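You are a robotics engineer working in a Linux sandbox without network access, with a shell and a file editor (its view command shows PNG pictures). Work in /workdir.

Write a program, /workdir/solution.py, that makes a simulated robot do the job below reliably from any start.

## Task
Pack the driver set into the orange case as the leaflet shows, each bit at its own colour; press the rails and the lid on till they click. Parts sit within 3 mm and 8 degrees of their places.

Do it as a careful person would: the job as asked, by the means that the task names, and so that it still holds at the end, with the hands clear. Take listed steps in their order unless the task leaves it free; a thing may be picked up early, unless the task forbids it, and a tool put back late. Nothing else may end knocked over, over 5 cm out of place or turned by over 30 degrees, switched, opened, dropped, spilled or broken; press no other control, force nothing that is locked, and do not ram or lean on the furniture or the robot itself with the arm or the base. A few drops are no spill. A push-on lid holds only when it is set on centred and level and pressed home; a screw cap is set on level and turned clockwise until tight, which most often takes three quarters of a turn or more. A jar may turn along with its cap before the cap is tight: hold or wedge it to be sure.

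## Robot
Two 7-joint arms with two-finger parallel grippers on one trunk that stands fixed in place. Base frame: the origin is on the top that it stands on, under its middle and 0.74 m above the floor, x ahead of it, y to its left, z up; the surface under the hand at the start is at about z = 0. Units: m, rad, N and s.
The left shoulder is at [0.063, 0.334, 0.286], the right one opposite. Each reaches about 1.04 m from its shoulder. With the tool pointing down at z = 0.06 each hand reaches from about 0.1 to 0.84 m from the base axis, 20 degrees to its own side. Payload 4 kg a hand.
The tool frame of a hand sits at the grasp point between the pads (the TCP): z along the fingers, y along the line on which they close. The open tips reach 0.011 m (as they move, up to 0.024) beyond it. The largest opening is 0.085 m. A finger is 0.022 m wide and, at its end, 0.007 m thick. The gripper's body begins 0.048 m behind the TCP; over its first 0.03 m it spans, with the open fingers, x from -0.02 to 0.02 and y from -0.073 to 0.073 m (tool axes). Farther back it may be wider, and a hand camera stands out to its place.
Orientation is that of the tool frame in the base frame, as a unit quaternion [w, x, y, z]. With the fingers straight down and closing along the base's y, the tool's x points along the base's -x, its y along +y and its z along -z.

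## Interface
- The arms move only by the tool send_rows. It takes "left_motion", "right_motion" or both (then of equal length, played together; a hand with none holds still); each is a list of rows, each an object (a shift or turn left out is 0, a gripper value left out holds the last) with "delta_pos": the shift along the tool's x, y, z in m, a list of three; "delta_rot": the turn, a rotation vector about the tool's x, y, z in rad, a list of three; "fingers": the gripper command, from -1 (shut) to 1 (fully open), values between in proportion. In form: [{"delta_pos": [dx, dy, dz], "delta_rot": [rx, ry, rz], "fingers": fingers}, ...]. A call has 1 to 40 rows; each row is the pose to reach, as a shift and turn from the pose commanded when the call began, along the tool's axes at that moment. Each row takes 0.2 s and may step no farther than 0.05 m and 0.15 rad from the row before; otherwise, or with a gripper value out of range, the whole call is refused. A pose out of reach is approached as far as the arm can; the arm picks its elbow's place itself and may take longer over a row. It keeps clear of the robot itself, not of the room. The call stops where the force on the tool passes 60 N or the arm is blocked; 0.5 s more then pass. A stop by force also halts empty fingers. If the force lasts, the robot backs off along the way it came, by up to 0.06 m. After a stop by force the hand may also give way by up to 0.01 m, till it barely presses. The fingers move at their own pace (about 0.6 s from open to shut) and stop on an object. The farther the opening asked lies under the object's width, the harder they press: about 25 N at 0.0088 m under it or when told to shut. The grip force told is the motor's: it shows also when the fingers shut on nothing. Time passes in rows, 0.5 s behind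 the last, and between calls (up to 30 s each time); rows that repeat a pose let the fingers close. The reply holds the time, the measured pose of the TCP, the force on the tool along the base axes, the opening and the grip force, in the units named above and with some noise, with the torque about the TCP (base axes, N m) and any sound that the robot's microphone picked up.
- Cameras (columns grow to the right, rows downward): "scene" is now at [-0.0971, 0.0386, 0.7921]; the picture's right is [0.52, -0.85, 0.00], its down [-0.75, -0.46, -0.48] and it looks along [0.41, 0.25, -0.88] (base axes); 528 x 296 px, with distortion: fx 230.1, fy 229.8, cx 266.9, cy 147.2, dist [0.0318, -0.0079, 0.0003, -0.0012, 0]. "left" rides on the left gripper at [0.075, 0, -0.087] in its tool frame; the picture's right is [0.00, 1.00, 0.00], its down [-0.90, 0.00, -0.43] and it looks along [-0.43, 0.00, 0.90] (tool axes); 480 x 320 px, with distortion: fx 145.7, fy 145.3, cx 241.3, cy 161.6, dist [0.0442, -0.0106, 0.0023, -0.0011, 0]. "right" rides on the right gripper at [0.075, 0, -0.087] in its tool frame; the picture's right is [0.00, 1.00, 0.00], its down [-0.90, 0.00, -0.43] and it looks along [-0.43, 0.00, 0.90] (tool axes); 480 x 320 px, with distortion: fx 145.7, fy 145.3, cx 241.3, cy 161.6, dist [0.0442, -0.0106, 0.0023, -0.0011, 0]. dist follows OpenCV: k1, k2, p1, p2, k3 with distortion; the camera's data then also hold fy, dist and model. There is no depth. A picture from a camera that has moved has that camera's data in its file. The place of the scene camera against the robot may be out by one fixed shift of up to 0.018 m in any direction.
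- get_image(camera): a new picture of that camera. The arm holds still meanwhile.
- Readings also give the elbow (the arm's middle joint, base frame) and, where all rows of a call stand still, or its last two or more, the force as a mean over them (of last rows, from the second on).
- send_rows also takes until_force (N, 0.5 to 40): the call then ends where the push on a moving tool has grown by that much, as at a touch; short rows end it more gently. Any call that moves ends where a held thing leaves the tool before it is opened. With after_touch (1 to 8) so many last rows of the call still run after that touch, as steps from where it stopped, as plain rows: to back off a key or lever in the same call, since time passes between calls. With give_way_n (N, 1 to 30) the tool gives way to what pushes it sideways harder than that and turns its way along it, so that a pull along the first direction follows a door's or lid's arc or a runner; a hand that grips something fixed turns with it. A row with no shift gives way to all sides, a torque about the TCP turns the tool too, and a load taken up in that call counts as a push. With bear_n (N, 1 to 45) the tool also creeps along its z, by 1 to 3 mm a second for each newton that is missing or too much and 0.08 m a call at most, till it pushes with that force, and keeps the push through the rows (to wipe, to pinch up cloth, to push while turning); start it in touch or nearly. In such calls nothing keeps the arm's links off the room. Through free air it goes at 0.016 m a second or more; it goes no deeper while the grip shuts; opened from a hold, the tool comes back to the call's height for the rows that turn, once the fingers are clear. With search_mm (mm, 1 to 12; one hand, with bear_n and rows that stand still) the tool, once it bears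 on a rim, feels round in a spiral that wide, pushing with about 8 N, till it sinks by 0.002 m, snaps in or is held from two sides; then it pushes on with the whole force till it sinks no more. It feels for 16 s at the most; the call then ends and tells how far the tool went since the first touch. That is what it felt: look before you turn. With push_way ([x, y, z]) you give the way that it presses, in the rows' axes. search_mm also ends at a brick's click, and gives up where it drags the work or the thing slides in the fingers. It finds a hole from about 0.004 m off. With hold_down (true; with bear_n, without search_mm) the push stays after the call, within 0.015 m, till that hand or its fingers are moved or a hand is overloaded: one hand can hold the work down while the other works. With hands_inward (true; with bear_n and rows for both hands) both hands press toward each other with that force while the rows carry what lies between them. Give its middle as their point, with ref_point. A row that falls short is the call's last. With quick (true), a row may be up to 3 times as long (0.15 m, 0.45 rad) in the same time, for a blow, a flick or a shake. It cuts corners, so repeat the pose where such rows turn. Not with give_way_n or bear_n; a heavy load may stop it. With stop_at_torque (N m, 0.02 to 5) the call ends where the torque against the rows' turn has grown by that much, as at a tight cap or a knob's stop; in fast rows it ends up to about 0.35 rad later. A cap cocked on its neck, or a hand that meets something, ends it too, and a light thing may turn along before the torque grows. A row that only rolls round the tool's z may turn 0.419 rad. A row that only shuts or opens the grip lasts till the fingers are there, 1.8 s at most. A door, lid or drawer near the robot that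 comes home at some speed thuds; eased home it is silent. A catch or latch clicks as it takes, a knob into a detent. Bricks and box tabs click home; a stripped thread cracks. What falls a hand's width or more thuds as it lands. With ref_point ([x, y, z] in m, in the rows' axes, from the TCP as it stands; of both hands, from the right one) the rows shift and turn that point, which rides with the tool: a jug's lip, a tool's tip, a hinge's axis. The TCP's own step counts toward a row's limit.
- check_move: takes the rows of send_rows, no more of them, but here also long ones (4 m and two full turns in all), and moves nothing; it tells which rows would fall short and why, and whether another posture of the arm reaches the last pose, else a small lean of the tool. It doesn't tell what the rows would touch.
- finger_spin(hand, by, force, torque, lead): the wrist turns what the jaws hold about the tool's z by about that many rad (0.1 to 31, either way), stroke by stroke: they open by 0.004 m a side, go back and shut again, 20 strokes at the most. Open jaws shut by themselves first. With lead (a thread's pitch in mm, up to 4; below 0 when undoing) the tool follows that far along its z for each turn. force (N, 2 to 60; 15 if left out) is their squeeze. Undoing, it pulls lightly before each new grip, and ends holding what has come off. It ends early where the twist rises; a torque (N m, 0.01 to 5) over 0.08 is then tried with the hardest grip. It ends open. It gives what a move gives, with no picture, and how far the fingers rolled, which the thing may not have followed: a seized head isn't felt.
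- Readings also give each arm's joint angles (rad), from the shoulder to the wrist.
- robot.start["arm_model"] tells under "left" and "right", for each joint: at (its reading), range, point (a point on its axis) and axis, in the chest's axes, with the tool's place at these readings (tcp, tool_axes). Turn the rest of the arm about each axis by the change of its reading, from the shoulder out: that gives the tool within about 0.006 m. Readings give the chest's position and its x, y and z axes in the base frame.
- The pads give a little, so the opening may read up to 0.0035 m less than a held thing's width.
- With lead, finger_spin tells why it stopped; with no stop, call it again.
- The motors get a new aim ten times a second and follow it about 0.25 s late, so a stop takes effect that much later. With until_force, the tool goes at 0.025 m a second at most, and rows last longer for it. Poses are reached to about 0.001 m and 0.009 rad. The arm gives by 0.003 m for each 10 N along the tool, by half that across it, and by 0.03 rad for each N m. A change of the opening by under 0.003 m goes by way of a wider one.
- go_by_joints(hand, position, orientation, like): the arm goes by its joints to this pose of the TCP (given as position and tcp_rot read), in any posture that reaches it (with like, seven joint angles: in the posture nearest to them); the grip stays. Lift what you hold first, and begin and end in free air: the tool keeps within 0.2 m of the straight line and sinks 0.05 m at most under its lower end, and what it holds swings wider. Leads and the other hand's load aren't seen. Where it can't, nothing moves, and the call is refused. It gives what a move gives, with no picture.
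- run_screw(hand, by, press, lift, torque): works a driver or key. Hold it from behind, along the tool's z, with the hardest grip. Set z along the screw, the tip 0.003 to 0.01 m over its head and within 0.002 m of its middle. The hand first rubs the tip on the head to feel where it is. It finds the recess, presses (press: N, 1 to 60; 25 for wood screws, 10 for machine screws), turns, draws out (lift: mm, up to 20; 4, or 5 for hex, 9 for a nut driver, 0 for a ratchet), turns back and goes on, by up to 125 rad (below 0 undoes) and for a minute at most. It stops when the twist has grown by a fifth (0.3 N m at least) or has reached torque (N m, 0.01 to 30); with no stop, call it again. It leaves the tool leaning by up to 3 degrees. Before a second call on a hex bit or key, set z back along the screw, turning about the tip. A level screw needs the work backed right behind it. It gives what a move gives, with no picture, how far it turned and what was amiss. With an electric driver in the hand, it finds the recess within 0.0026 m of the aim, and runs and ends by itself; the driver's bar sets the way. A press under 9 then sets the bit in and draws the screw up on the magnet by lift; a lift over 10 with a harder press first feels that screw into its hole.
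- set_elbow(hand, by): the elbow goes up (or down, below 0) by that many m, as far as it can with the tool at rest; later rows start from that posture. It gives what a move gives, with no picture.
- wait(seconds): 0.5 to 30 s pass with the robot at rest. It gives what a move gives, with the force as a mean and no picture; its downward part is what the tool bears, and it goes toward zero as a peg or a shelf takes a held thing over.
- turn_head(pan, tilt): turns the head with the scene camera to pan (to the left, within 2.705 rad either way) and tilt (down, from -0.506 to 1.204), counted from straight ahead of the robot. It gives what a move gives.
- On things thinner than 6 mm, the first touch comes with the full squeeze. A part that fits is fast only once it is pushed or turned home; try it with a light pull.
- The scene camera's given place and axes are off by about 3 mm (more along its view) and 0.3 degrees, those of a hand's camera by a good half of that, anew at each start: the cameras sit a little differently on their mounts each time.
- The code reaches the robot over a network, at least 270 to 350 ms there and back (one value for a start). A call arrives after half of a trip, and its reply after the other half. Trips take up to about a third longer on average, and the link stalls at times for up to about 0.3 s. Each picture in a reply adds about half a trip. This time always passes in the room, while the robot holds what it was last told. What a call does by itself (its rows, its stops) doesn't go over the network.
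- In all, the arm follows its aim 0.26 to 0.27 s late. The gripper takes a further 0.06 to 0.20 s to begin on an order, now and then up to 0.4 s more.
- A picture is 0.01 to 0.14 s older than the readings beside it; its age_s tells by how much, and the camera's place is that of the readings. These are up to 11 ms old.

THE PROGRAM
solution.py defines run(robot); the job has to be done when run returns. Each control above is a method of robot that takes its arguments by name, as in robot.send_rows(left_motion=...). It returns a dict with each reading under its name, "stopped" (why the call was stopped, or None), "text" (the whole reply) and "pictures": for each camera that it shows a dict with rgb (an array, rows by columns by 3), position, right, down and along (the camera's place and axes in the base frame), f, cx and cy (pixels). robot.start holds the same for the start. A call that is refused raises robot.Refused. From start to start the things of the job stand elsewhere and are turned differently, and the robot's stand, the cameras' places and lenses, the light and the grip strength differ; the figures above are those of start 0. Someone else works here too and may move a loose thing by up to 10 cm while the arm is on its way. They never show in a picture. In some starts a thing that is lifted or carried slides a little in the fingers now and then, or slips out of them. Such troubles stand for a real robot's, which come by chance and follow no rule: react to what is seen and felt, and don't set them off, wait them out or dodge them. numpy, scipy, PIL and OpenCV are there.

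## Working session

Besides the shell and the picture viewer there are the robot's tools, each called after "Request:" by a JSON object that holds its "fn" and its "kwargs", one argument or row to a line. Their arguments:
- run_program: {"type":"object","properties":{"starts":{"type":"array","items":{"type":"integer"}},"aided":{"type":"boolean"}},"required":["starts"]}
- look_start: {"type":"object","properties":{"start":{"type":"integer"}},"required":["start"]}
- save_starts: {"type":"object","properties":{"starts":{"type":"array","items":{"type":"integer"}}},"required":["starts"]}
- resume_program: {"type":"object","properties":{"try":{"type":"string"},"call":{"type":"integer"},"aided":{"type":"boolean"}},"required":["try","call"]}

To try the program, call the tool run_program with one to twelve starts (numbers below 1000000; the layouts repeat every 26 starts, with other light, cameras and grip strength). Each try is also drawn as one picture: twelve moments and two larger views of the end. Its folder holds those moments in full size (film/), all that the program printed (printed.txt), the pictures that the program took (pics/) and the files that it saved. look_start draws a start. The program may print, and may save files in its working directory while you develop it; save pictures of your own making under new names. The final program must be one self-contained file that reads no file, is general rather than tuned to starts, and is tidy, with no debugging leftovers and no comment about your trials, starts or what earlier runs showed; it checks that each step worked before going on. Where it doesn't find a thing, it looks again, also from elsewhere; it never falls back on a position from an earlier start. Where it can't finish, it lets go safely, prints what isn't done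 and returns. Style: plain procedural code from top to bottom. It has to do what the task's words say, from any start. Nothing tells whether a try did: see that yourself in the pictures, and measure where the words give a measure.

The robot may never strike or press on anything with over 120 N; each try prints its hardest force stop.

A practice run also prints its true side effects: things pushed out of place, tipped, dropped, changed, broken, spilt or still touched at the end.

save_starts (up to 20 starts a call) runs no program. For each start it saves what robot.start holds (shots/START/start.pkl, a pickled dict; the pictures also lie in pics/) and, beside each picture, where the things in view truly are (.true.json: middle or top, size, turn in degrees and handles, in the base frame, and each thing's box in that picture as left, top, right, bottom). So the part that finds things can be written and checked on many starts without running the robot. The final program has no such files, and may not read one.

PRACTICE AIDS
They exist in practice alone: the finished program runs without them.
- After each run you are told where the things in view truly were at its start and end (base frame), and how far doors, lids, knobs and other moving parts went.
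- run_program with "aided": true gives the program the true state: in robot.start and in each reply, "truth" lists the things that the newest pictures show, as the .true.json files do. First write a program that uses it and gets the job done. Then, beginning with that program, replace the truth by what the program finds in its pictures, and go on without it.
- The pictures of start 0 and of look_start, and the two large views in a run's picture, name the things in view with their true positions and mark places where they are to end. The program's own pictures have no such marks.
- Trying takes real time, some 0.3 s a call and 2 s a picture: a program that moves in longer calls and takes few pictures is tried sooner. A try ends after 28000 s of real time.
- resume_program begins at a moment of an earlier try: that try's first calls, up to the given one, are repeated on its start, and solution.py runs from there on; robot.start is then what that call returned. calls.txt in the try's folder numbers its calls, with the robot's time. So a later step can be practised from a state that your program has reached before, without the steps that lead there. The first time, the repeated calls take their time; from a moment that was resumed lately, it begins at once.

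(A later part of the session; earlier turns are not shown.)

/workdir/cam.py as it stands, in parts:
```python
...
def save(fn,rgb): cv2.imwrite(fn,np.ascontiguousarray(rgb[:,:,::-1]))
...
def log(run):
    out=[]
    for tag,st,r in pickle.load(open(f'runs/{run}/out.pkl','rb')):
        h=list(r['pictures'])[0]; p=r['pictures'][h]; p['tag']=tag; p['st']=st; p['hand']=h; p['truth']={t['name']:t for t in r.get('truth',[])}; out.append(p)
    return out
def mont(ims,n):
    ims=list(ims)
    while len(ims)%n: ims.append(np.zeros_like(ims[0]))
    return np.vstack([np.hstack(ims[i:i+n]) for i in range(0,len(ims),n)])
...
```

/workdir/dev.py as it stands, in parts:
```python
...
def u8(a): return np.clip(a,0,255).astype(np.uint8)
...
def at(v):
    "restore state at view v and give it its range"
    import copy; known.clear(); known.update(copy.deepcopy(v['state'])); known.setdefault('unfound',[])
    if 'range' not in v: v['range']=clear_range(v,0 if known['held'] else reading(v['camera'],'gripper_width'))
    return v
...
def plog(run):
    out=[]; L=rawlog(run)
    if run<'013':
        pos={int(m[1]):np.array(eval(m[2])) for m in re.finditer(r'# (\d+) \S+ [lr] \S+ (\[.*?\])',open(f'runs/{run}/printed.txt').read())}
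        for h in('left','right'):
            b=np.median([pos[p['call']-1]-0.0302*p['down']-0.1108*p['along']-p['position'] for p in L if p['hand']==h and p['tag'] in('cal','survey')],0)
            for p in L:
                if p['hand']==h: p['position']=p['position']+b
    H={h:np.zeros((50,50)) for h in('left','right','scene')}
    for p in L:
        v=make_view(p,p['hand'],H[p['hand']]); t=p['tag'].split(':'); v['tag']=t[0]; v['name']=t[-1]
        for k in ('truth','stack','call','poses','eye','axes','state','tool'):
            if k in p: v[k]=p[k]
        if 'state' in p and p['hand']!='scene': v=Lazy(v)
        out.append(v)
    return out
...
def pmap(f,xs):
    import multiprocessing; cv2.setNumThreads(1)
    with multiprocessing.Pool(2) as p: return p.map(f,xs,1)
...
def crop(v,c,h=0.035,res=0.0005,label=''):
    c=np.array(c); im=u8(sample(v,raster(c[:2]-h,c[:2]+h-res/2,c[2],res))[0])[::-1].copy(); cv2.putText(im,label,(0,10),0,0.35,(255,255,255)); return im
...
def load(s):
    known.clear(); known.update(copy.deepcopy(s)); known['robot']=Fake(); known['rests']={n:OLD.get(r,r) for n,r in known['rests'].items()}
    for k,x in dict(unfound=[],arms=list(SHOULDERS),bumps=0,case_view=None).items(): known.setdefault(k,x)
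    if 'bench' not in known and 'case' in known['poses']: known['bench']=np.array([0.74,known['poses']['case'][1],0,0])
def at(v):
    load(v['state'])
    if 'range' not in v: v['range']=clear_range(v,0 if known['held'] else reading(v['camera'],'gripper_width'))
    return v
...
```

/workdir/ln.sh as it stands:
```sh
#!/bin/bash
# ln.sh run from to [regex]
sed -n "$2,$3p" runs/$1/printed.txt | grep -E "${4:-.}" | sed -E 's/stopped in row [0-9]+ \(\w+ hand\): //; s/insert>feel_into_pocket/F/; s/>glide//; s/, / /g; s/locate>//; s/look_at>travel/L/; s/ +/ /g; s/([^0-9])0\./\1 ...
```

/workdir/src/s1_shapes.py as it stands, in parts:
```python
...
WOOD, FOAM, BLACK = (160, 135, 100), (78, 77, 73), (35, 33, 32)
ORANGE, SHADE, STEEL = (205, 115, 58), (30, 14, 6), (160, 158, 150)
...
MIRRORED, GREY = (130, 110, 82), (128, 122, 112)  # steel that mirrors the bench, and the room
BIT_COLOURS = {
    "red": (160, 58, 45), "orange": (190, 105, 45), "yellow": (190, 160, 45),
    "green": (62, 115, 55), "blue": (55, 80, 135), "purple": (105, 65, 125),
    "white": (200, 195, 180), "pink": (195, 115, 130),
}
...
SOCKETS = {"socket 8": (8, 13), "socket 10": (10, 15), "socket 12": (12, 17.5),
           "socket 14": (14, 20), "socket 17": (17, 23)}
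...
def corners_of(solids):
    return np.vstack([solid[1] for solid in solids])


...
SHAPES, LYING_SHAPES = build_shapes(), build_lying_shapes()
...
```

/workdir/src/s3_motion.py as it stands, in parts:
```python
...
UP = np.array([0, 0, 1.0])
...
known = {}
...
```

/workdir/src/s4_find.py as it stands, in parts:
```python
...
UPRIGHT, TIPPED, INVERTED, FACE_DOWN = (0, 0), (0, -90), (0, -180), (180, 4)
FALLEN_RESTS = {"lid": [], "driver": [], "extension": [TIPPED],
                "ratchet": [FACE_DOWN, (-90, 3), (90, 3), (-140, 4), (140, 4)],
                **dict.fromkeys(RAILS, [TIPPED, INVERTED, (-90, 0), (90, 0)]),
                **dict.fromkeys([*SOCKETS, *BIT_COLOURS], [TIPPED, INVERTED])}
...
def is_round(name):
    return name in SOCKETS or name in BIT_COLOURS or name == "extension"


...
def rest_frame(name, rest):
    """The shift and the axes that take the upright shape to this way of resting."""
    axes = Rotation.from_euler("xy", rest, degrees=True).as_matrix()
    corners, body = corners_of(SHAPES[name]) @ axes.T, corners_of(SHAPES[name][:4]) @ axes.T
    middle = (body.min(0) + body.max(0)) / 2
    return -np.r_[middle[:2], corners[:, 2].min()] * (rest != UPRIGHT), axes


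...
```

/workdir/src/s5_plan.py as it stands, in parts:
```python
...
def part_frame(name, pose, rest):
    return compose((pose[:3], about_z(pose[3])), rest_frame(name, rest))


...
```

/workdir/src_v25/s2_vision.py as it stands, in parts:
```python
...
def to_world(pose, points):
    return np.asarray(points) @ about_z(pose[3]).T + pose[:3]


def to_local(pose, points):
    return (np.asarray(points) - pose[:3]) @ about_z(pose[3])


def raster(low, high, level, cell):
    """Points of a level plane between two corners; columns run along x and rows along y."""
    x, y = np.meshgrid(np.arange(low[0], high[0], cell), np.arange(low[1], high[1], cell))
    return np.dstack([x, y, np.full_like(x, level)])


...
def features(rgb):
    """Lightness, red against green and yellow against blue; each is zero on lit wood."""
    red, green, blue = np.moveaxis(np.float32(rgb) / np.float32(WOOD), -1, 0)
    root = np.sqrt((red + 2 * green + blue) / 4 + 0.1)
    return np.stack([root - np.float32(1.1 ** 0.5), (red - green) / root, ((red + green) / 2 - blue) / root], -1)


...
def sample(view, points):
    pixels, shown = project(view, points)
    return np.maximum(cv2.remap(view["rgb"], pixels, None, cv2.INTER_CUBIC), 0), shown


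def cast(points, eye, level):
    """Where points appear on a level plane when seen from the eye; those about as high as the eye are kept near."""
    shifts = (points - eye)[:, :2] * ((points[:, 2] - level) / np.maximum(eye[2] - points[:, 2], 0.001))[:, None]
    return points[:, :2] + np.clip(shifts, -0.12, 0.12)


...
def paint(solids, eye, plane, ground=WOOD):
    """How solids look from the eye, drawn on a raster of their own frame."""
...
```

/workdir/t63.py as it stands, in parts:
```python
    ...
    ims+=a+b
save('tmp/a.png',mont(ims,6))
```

```bash
cd /workdir && export W=175; ./ln.sh 026_start200 530 547 | tail -11; ./ln.sh 026_start203 1115 1129 | tail -11; grep -ah REFUSED runs/026*/printed.txt | cut -c1-260 | head -3; ./ln.sh 026_start210 284 400 "^PLAN.*pitch|touch|5 pic" | head -7
```

```text
PLAN red None
PLAN socket 12 ('left' 'pitch' [-.0 -.0] 'cost' [.76 .0] 'lift' [.06 .04] ([.3994 .1683 .01 4.6903]) ([ .3436 -.0843 . 3.6652]) (0 0) (0 0))
The socket 12 has to be packed again.
429 pick>travel l 1073.4 [.3996 .1739 .1062] [-.8 .7 -.2] .0316 
430 pick l 1074.9 [.3995 .1738 .1059] [-.3 -.7 -.3] .0436 
431 pick pic 110
M pick>still_there | socket 12 | (0 0) pic 110 score .75 shift 1.0 err -.4 .3 -.0 .0 tilt 0
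432 pick l 1079.0 [.3989 .1747 .0457] [1.1 -.5 -.3] .0295 
433 pick l 1080.4 [.3995 .1736 .0462] [.4 -.7 1.6] .0172 
434 pick l 1082.7 [.3989 .1754 .1063] [.4 -.8 -.2] .0001 
The socket 12 has slipped out of the fingers.
871 pick>travel l 2341.2 [.6544 .6232 .1099] [-.2 .3 .0] .0301 
872 pick l 2342.8 [.6545 .6234 .1099] [.1 .8 .1] .0319 
873 pick pic 239
M pick>still_there | socket 14 | (0 0) pic 239 score .59 shift 1.3 err .1 .2 -.0 -.0 tilt 0
874 pick l 2346.7 [.6544 .6231 .0493] [-.1 .8 .6] .0319 
875 pick l 2348.1 [.6545 .6232 .05] [.9 .1 .6] .0181 
876 pick l 2350.3 [.6549 .6235 .1093] [.1 -.3 -.3] .0168 
877 carry>travel l 2351.9 [.6553 .623 .1495] [-.1 -.3 .6] .0168 
878 carry>travel l 2355.1 [.4043 .203 .1202] [.7 -.6 -1.1] .0 
879 carry>travel l 2356.1 [.4046 .2034 .1201] [1.3 .8 -.3] .0 stopped (left hand): the held thing left the tool
The socket 14 has slipped out of the fingers.
# carry>travel REFUSED go_by_joints it found no way there; nothing moved [ 0.358 -0.172  0.088]
# carry>travel REFUSED go_by_joints it found no way there; nothing moved [ 0.358 -0.172  0.088]
# carry>travel REFUSED go_by_joints it found no way there; nothing moved [ 0.358 -0.172  0.128]
M examine | short rail | (0 -180) 5 pic 67 margin -.17 [ .2969 -.1418 . 4.595 ] 
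M examine | short rail | (0 0) 5 pic 73 margin .41 [.4805 .2075 . 4.965 ] err -.5 .5 .0 tilt 0
PLAN short rail ('left' 'pitch' [-.0 -.0] 'cost' [1.61 .0] 'lift' [.04 .04] ([.4805 .2075 . 4.965 ]) ([ .3385 -.2644 . 3.6652]) (-23 0) (0 0))
275 pick l 772.4 [.4851 .2248 .0472] [-.1 -.2 .9] .032 touch
M examine | short rail | (0 0) 5 pic 79 margin .40 [.4805 .2072 . 4.9661] err -.5 .2 .0 tilt 0
PLAN short rail ('left' 'pitch' [-.0 -.0] 'cost' [1.61 .0] 'lift' [.04 .04] ([.4805 .2072 . 4.9661]) ([ .3385 -.2644 . 3.6652]) (-23 0) (0 0))
290 pick l 830.2 [.4851 .2249 .0421] [-.6 .4 .0] .032 touch
```

```bash
cd /workdir && export OMP_NUM_THREADS=1; cat > t65.py <<'E'
from dev import *
# dataset of examine groups near the case
def job(d):
    run=d.split('/')[1]; V=plog(run); L=open(f'runs/{run}/printed.txt',errors='replace').read().split('\n'); out=[]; seen=[]
    def slim(v): v=dict(at(v)); v.pop('state'); v['rgb']=np.float16(v['rgb']); v['range']=np.float16(v['range']); return v
    for l in L:
        m=re.match(r'TRUE (.*?) \| (\d) pic (\d+) score \S+ (\(.*?\))',l) or re.match(r'M examine \| (.*?) \| .*? (\d) pic (\d+)()',l)
        if not m or m[2]=='1': continue
        n,k=m[1],int(m[3]); vs=V[k:k+int(m[2])]; st=vs[0]['state']; case=st['poses']['case']
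        t=([v['truth'][n] for v in V[k:k+7] if n in v['truth']] or [None])[0]
        v=vs[0]; sight=v['tool'][1]@(-0.08,0,1); spot=v['eye']+sight*(0.045-v['eye'][2])/sight[2]
        there=t is not None and np.hypot(*(t['centre']-spot)[:2])<0.075
        c=np.array(t['centre']) if there else spot; loc=to_local(case,c)
        if not (abs(loc[:2])<(0.13,0.11)).all() or any(n==a and np.linalg.norm(c-b)<0.007 for a,b in seen): continue
        seen.append((n,c)); out.append(dict(run=run,name=n,pic=k,t=t,there=there,spot=c,views=[slim(v) for v in vs],state=st,rest=m[4] and eval(m[4])))
    return out
D=sum(pmap(job,sorted(glob.glob('runs/026*/out.pkl'))+['runs/025_start73/','runs/025_start75/','runs/023_start130/','runs/022_start139/','runs/022_start146/','runs/019_start92/']),[])
pickle.dump(D,open('tmp/in.pkl','wb')); print(len(D),sum(d['there'] for d in D))
ims=[]
for i,d in enumerate(D):
    if d['there'] and is_round(d['name']):
        v=dict(d['views'][0]); v['rgb']=np.float32(v['rgb']); ims.append(crop(v,d['spot'],0.032,0.0005,'%d %s %d'%(i,d['name'].replace('socket ','s')[:5],d['t']['tilt'])))
save('tmp/a.png',mont(ims,11))
E
python t65.py; cat >> dev.py <<'E'
def incase():
    D=pickle.load(open('tmp/in.pkl','rb'))
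    for d in D:
        for v in d['views']: v['rgb']=np.float32(v['rgb'])
    return D
E
```

```text
100 78
```

View /workdir/tmp/a.png

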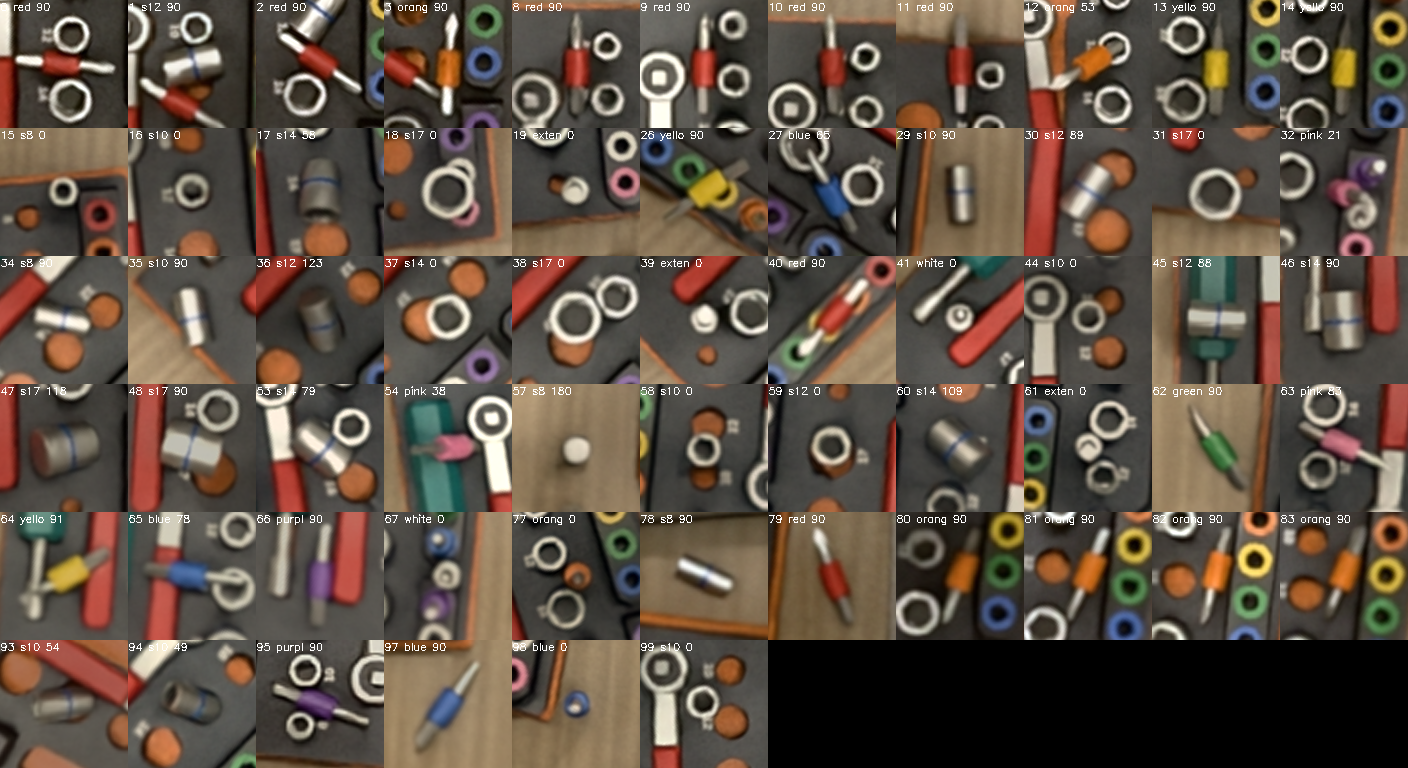

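```bash
cd /workdir && export OMP_NUM_THREADS=1; cat > reg.py <<'E'
CELL=0.001; CAP=0.2; PRIOR=0.025; LOW=0.45; NEG=0.1; POW=1
def material(colour):
    """0 for steel, 1 for dark plastic and holes, 2 for anything coloured."""
    return 0 if colour in (STEEL, GREY) else 1 if np.ptp(colour) < 15 else 2

def misfit(seen, colour, least, most):
    """How far colours are from a colour that may be shaded or lit by a factor within these limits."""
    colour = np.float32(colour)
    light = np.clip((seen * colour).sum(-1) / (colour * colour).sum(-1), least, most)
    return np.minimum(np.linalg.norm(features(seen) - features(light[..., None] * colour), axis=-1), CAP)

def bare_shape(name, rest):
    shift, axes = rest_frame(name, rest)
    return [(colour, *[c @ axes.T + shift for c in corners]) for colour, *corners in LYING_SHAPES.get(name, SHAPES[name])]

def evidence(name, view, plane):
    """How much better than the known things each of the part's materials explains the view."""
    others = sorted((other for other in known["poses"] if other != name), key=lambda other: known["poses"][other][2])
    scene = [(colour, *[to_world(known["poses"][other], c) for c in corners])
             for other in others for colour, *corners in bare_shape(other, known["rests"][other])]
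    seen, shown = sample(view, plane)
    expected = cv2.GaussianBlur(paint(scene, view["eye"], plane), (0, 0), 0.7)
    foam = (abs(expected - FOAM) < 1).all(-1)
    if (foam & shown).sum() > 200:
        seen *= np.float32(FOAM) / np.median(seen[foam & shown], 0)
    most = np.where(foam, 1.1, 1.7)
    unexplained = np.min([misfit(seen, np.roll(expected, shift, (0, 1)), LOW, np.roll(most, shift, (0, 1)))
                          for shift in itertools.product((-1, 0, 1), repeat=2)], 0)
    colours = {colour for colour, *_ in bare_shape(name, UPRIGHT) if material(colour) == 2} or [STEEL]
    misfits = [misfit(seen, STEEL, 0.4, 2), misfit(seen, BLACK, 0.3, 1.6), np.min([misfit(seen, c, 0.5, 1.5) for c in colours], 0)]
    return np.float32(np.maximum(unexplained[..., None] - np.dstack(misfits) - PRIOR, -NEG) * shown[..., None])
E
cat > t66.py <<'E'
from dev import *
exec(open('reg.py').read())
D=incase(); ims=[]
for i in map(int,sys.argv[1].split(',')):
    d=D[i]; load(d['state']); c=d['spot']; h=float(sys.argv[2]); pl=raster(c[:2]-h,c[:2]+h-CELL/2,0.025,CELL)
    for v in d['views'][:3:2]:
        e=evidence(d['name'],v,pl); ims+=[cv2.resize(x,(160,160),interpolation=cv2.INTER_NEAREST)[::-1] for x in (u8(sample(v,pl)[0]),u8(100+700*e))]
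save('tmp/a.png',mont(ims,8))
E
python t66.py 0,13,17,36,47,48,60,94,32,41,57,64 0.04
```

```text
(no output)
```

View /workdir/tmp/a.png

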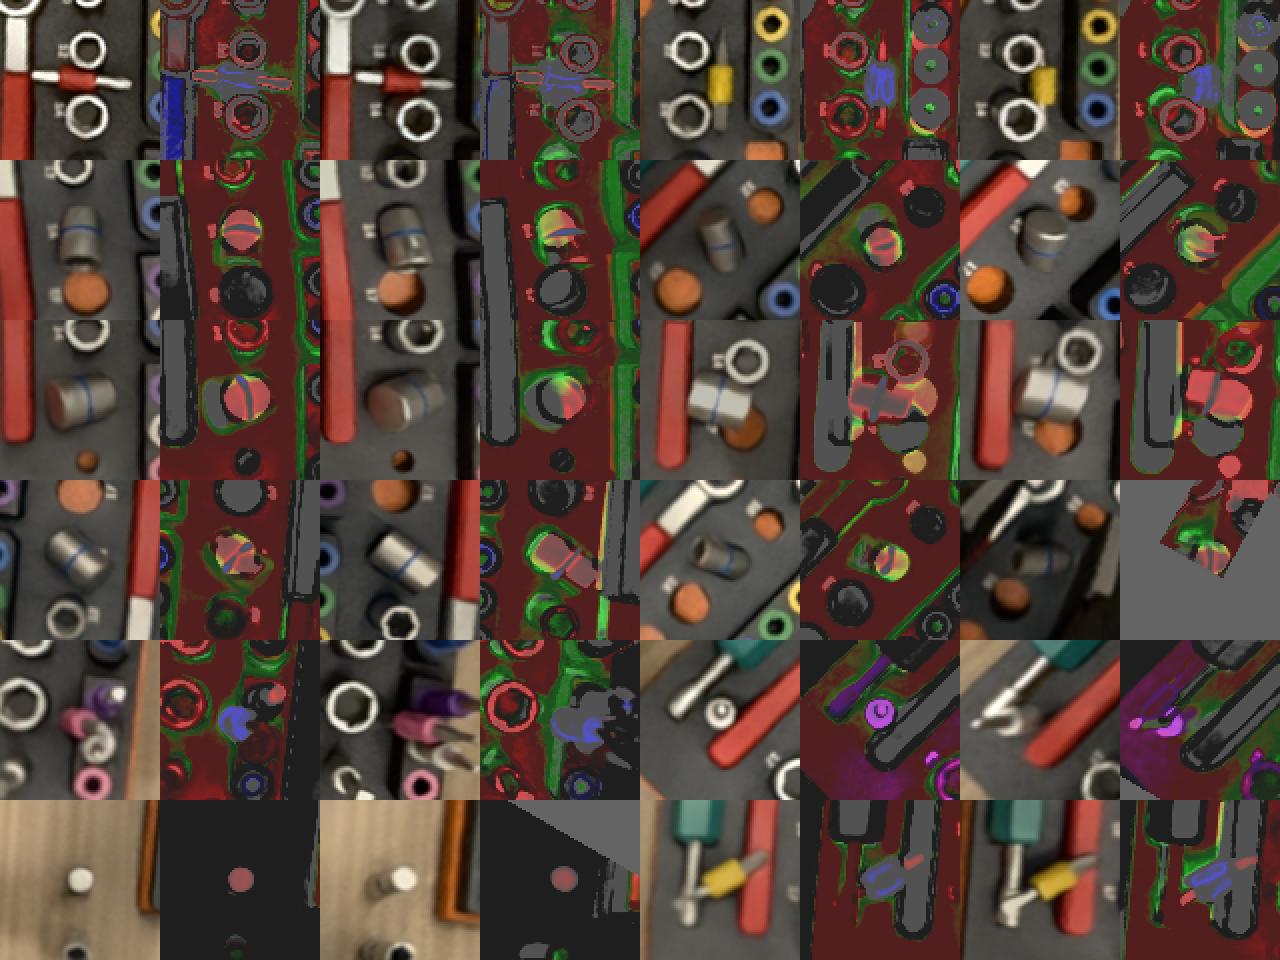

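```bash
cd /workdir && export OMP_NUM_THREADS=1; cat > reg.py <<'E'
P=dict(cell=0.001,eps=0.1,peak=2.0,pw=0.1,shade=0.6,s0=0.09,s1=0.15,slo=-0.75,lvl=0.025,bias=0.2,blue=1)
def material(colour):
    """0 for steel, 1 for dark plastic and holes, 2 for anything coloured."""
    return 0 if colour in (STEEL, GREY) else 1 if np.ptp(colour) < 15 else 2

def light_and_tint(rgb):
    mean = np.float32(rgb).mean(-1, keepdims=True)
    return np.log(mean[..., 0] + 10), (rgb - mean) / (mean + 30)

def likeness(seen, colour, darker=-0.75, lighter=0.7):
    """How well, up to 1, colours pass for a colour that may be shaded, lit or faded."""
    (light, tint), (own_light, own_tint) = seen, light_and_tint(colour)
    strength = np.linalg.norm(own_tint, axis=-1) + 1e-6
    fading = np.clip((tint * own_tint).sum(-1) / strength ** 2, 0.6, 1.5)
    off_tint = np.linalg.norm(tint - fading[..., None] * own_tint, axis=-1) / (P['s0'] + P['s1'] * strength)
    off_light = (light - np.clip(light, own_light + darker, own_light + lighter)) / P['pw']
    return np.exp(-(off_tint ** 2 + off_light ** 2) / 2)

def bare_shape(name, rest, pose=np.zeros(4)):
    shift, axes = rest_frame(name, rest)
    return [(colour, *[to_world(pose,c @ axes.T + shift) for c in corners]) for colour, *corners in LYING_SHAPES.get(name, SHAPES[name])]

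def evidence(name, view, plane):
    """How much better than the known things each of the part's materials explains the view."""
    others = sorted((other for other in known["poses"] if other != name), key=lambda other: known["poses"][other][2])
    scene = [solid for other in others for solid in bare_shape(other, known["rests"][other], known["poses"][other])]
    colours, shown = sample(view, plane)
    seen = light_and_tint(colours)
    expected = cv2.GaussianBlur(paint(scene, view["eye"], plane), (0, 0), 0.7)
    usual = np.max([likeness(seen, np.roll(expected, shift, (0, 1)),-1.2) for shift in itertools.product((-1, 0, 1), repeat=2)], 0)
    for ground in (FOAM, WOOD):
        plain = (abs(expected - ground) < 2).all(-1) & shown
        if plain.sum() > 100:
            ground = np.median(colours[plain], 0)
            usual[plain] = (P['peak'] * likeness(seen, ground, 0, 0) + P['shade'] * likeness(seen, ground, -1.5, 0))[plain]
    tints = {colour for colour, *_ in bare_shape(name, UPRIGHT) if material(colour) == 2} or [STEEL]
    own = [likeness(seen, GREY, P['slo']), likeness(seen, BLACK, -2, 0.4), np.max([likeness(seen, c) for c in tints], 0)]
    return np.float32((np.log((np.dstack(own) + P['eps']) / (usual[..., None] + P['eps']))-P['bias']) * shown[..., None])

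def rests_for(name):
    if is_round(name): return [(0,-t) for t in range(0,181,15)]
    return [(a,b+t) for a,b in [UPRIGHT]+FALLEN_RESTS[name] for t in (0,)]

def search(name, views, spot, reach=0.015):
    cell=P['cell']*(1 if is_round(name) else 1.5); lvl=P['lvl']
    size=np.linalg.norm(np.ptp(corners_of(SHAPES[name]),axis=0))/2; n=int((1.25*size+0.004)/cell); m=int((reach+0.025)/cell)
    centre=np.r_[spot[:2],lvl]
    patch=raster([-n*cell]*2,[(n+.5)*cell]*2,0,cell); plane=raster([-(n+m)*cell]*2,[(n+m+.5)*cell]*2,0,cell)+centre
    maps=[evidence(name,v,plane) for v in views]
    grid=np.vstack([raster([-reach]*2,[reach]*2,z,cell) for z in np.arange(-0.02,0.0251,0.002)])
    pix=[np.float32(cast(grid.reshape(-1,3),v['eye']-centre,0)/cell+m).reshape(*grid.shape[:2],2) for v in views]
    def score(yaw,rest):
        solids=bare_shape(name,rest,np.r_[0,0,0,yaw]); h=corners_of(solids)[:,2].max()/2
        solids=[(tuple(255.*np.eye(3)[material(c)]),k-h*UP) for c,k in solids]; tot=0; area=0
        for v,e,p in zip(views,maps,pix):
            t=paint(solids,v['eye']-centre,patch,(0,0,0))/255; area+=t.sum()
            tot=tot+cv2.remap(cv2.matchTemplate(e,t,cv2.TM_CCORR),p,None,cv2.INTER_LINEAR)
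        k=np.unravel_index(tot.argmax(),tot.shape)
        return tot[k],tot[k]/area,np.r_[centre+grid[k]-h*UP,yaw],rest
    R=[score(yaw,rest) for rest in rests_for(name) for yaw in np.linspace(0,2*np.pi,max(1,int(24*abs(np.sin(np.radians(rest[1]))))) if is_round(name) else 60,endpoint=False)]
    return sorted(R,key=lambda r:-r[0])
E
cat > t67.py <<'E'
from dev import *
exec(open('reg.py').read())
for a in sys.argv[2:]: k,x=a.split('='); P[k]=float(x)
D=incase(); sel=sys.argv[1]
def centre_of(n,pose,rest): c=corners_of(SHAPES[n]); f=part_frame(n,pose,rest); return f[0]+f[1]@((c.min(0)+c.max(0))/2), np.degrees(np.arccos(np.clip(f[1][2,2],-1,1)))
def job(i):
    d=D[i]; load(d['state']); n=d['name']; g=np.random.default_rng(i)
    r=search(n,d['views'],d['spot']+g.normal(0,0.004,3))[0]
    if not d['there']: return '%d %s NEG %.2f'%(i,n,r[1]),None,0
    c,t=centre_of(n,r[2],r[3]); e=1000*(c-d['spot']); v=d['views'][0]; h=0.032 if is_round(n) else 0.07
    pl=raster(d['spot'][:2]-h,d['spot'][:2]+h-h/128,d['spot'][2],h/64); a=u8(sample(v,pl)[0]); a[cv2.Canny(u8(paint(bare_shape(n,r[3],r[2]),v['eye'],pl,(255,0,255))),30,60)>0]=(0,255,255); a=a[::-1].copy(); cv2.putText(a,'%d %d/%d %.1f'%(i,t,d['t']['tilt'],r[1]),(0,10),0,0.35,(255,255,255))
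    bad=np.hypot(*e[:2])>2.5 or abs(e[2])>3 or abs(t-d['t']['tilt'])>20
    return '%d %s %.2f e%.0f,%.0f t%d/%d'%(i,n,r[1],np.hypot(*e[:2]),e[2],t,d['t']['tilt']),a,bad
t=time.time(); R=pmap(job,[i for i,d in enumerate(D) if d['name']!='lid' and {'r':is_round(d['name']),'l':not is_round(d['name']),'s':d['name'] in SOCKETS,'b':d['name'] in BIT_COLOURS}[sel]])
print(' | '.join(r[0].replace('socket ','s') for r in R if r[2] or r[1] is None)); print('bad',sum(r[2] for r in R),'of',sum(r[1] is not None for r in R),'scores',np.sort([float(re.search(r'(\S+) e\d',r[0])[1]) for r in R if r[1] is not None])[:8],round(time.time()-t))
save('tmp/a.png',mont([r[1] for r in R if r[1] is not None],11))
E
python t67.py r
```

```text
0 red 1.33 e2,4 t105/90 | 1 s12 0.50 e1,6 t105/90 | 2 red 1.18 e1,4 t105/90 | 10 red 1.28 e6,3 t89/90 | 15 s8 -0.01 e3,5 t165/0 | 16 s10 0.19 e4,7 t150/0 | 18 s17 -0.15 e1,3 t165/0 | 19 extension 0.51 e0,2 t180/0 | 27 blue 1.04 e1,5 t75/65 | 28 s14 NEG -0.49 | 29 s10 -0.11 e2,-1 t150/90 | 31 s17 0.36 e2,7 t165/0 | 32 pink 1.09 e2,-3 t165/21 | 37 s14 0.22 e2,9 t165/0 | 38 s17 0.15 e2,11 t150/0 | 39 extension 0.51 e1,2 t180/0 | 40 red 0.72 e2,4 t105/90 | 41 white 0.46 e0,4 t165/0 | 44 s10 0.10 e2,7 t165/0 | 46 s14 0.81 e2,5 t105/90 | 47 s17 0.26 e4,7 t180/118 | 48 s17 0.80 e2,5 t89/90 | 54 pink 1.26 e6,-3 t135/38 | 57 s8 0.22 e4,-1 t165/180 | 58 s10 0.17 e1,11 t165/0 | 59 s12 0.26 e1,7 t165/0 | 60 s14 0.47 e1,3 t75/109 | 61 extension 0.05 e1,2 t180/0 | 63 pink 1.03 e1,5 t75/83 | 67 white 0.23 e0,4 t0/0 | 74 s14 NEG -1.58 | 75 s14 NEG -0.90 | 76 s14 NEG -0.87 | 77 orange 1.29 e1,-2 t165/0 | 78 s8 0.19 e1,7 t135/90 | 79 red 0.80 e1,2 t59/90 | 81 orange 1.30 e4,4 t75/90 | 86 s10 NEG -0.02 | 87 s10 NEG 0.15 | 88 s10 NEG 0.24 | 89 s10 NEG 0.12 | 90 s10 NEG 0.24 |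 91 s10 NEG 0.34 | 92 s10 NEG 0.27 | 93 s10 0.15 e14,4 t135/54 | 97 blue 0.67 e2,5 t15/90 | 99 s10 0.16 e2,7 t165/0
bad 36 of 61 scores [-0.15 -0.11 -0.01  0.05  0.1   0.15  0.15  0.16] 153
```

View /workdir/tmp/a.png

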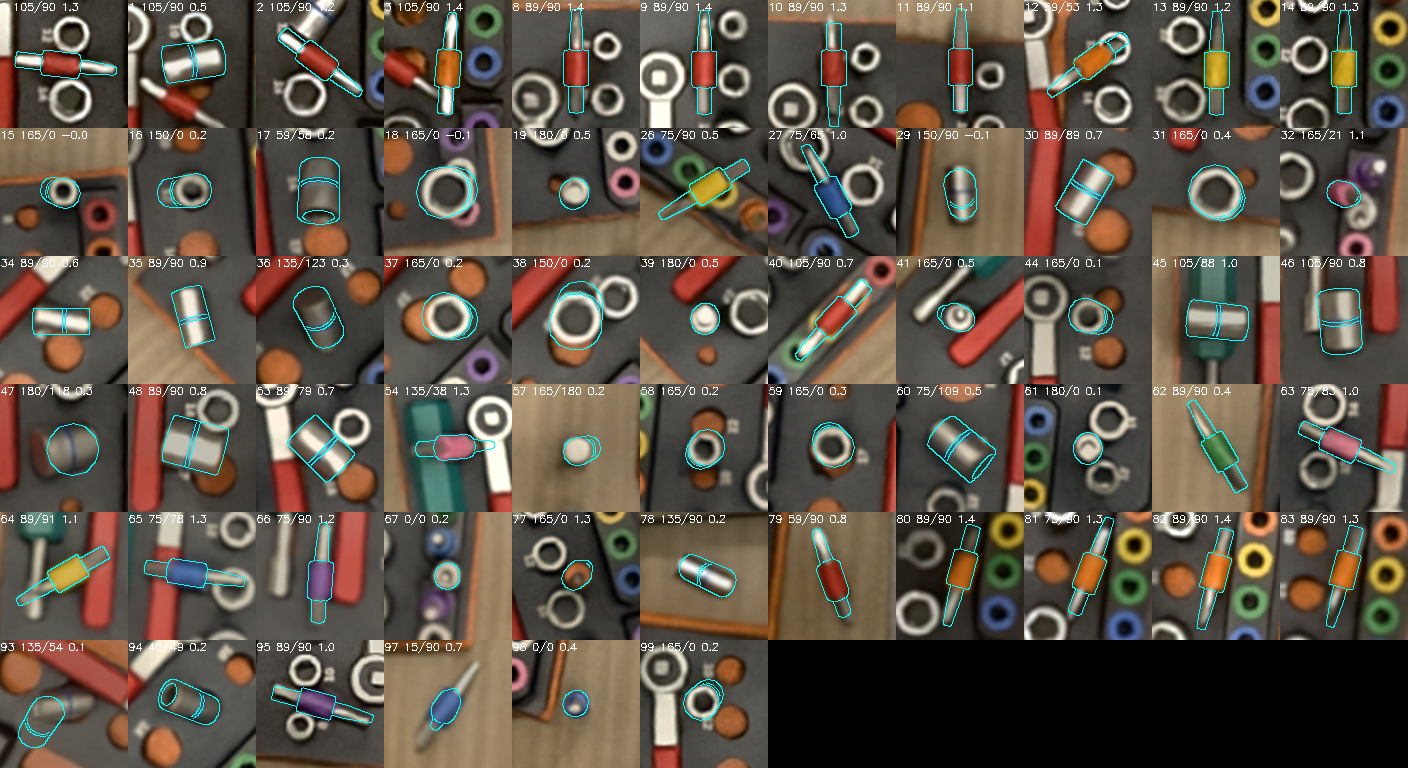

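```bash
cd /workdir && wc -l src/*.py && ls | head -150 | tr '\n' ' ' && cat ed.py
```

```text
  136 src/s1_shapes.py
  323 src/s2_vision.py
  309 src/s3_motion.py
  496 src/s4_find.py
  219 src/s5_plan.py
  343 src/s6_job.py
 1826 total
cam.py cr.py dev.py ed.py ev.py ex.sh exp3.py exp4.py fell.py harness.py inject.py inject2.py lib0.py lib1.py lib2.py ln.sh mk23.py mk26.py mk40.py pics pk.py reg.py runs seg.py shots sl.py sm.sh solution.py src src_v15 src_v19 src_v23 src_v25 start0 sum9.py t1.py t10.py t11.py t12.py t13.py t14.py t15.py t16.py t17.py t18.py t19.py t2.py t20.py t21.py t22.py t23.py t24.py t25.py t27.py t28.py t29.py t3.py t30.py t31.py t32.py t33.py t34.py t35.py t36.py t37.py t38.py t39.py t4.py t40.py t41.py t42.py t43.py t44.py t45.py t46.py t47.py t48.py t49.py t5.py t50.py t51.py t52.py t53.py t54.py t55.py t56.py t57.py t58.py t59.py t6.py t60.py t61.py t62.py t63.py t64.py t65.py t66.py t67.py t7.py t8.py t9.py test_ho.py tmp up.py vw.py wd.py import glob
def sub(a,b,f=None):
    fs=[f] if f else [f for f in sorted(glob.glob('/workdir/src/s*.py')) if a in open(f).read()]
    assert len(fs)==1,(a,fs); s=open(fs[0]).read(); assert s.count(a)==1,(a,s.count(a)); open(fs[0],'w').write(s.replace(a,b))
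def put(text,name=None):
    "replace the function (named, or first defined in text) by text"
    import re
    name=name or re.search(r'def (\w+)\(',text)[1]
    for f in sorted(glob.glob('/workdir/src/s*.py')):
        s=open(f).read(); m=re.search(r'^def %s\(.*\n(?:(?:[ \t].*)?\n)*'%name,s,re.M)
        if m:
            tail=s[m.end():]; t=text.strip('\n')
            open(f,'w').write((s[:m.start()]+(t+'\n\n\n' if t else '')+tail).rstrip('\n')+'\n'); return
    raise KeyError(name)
```

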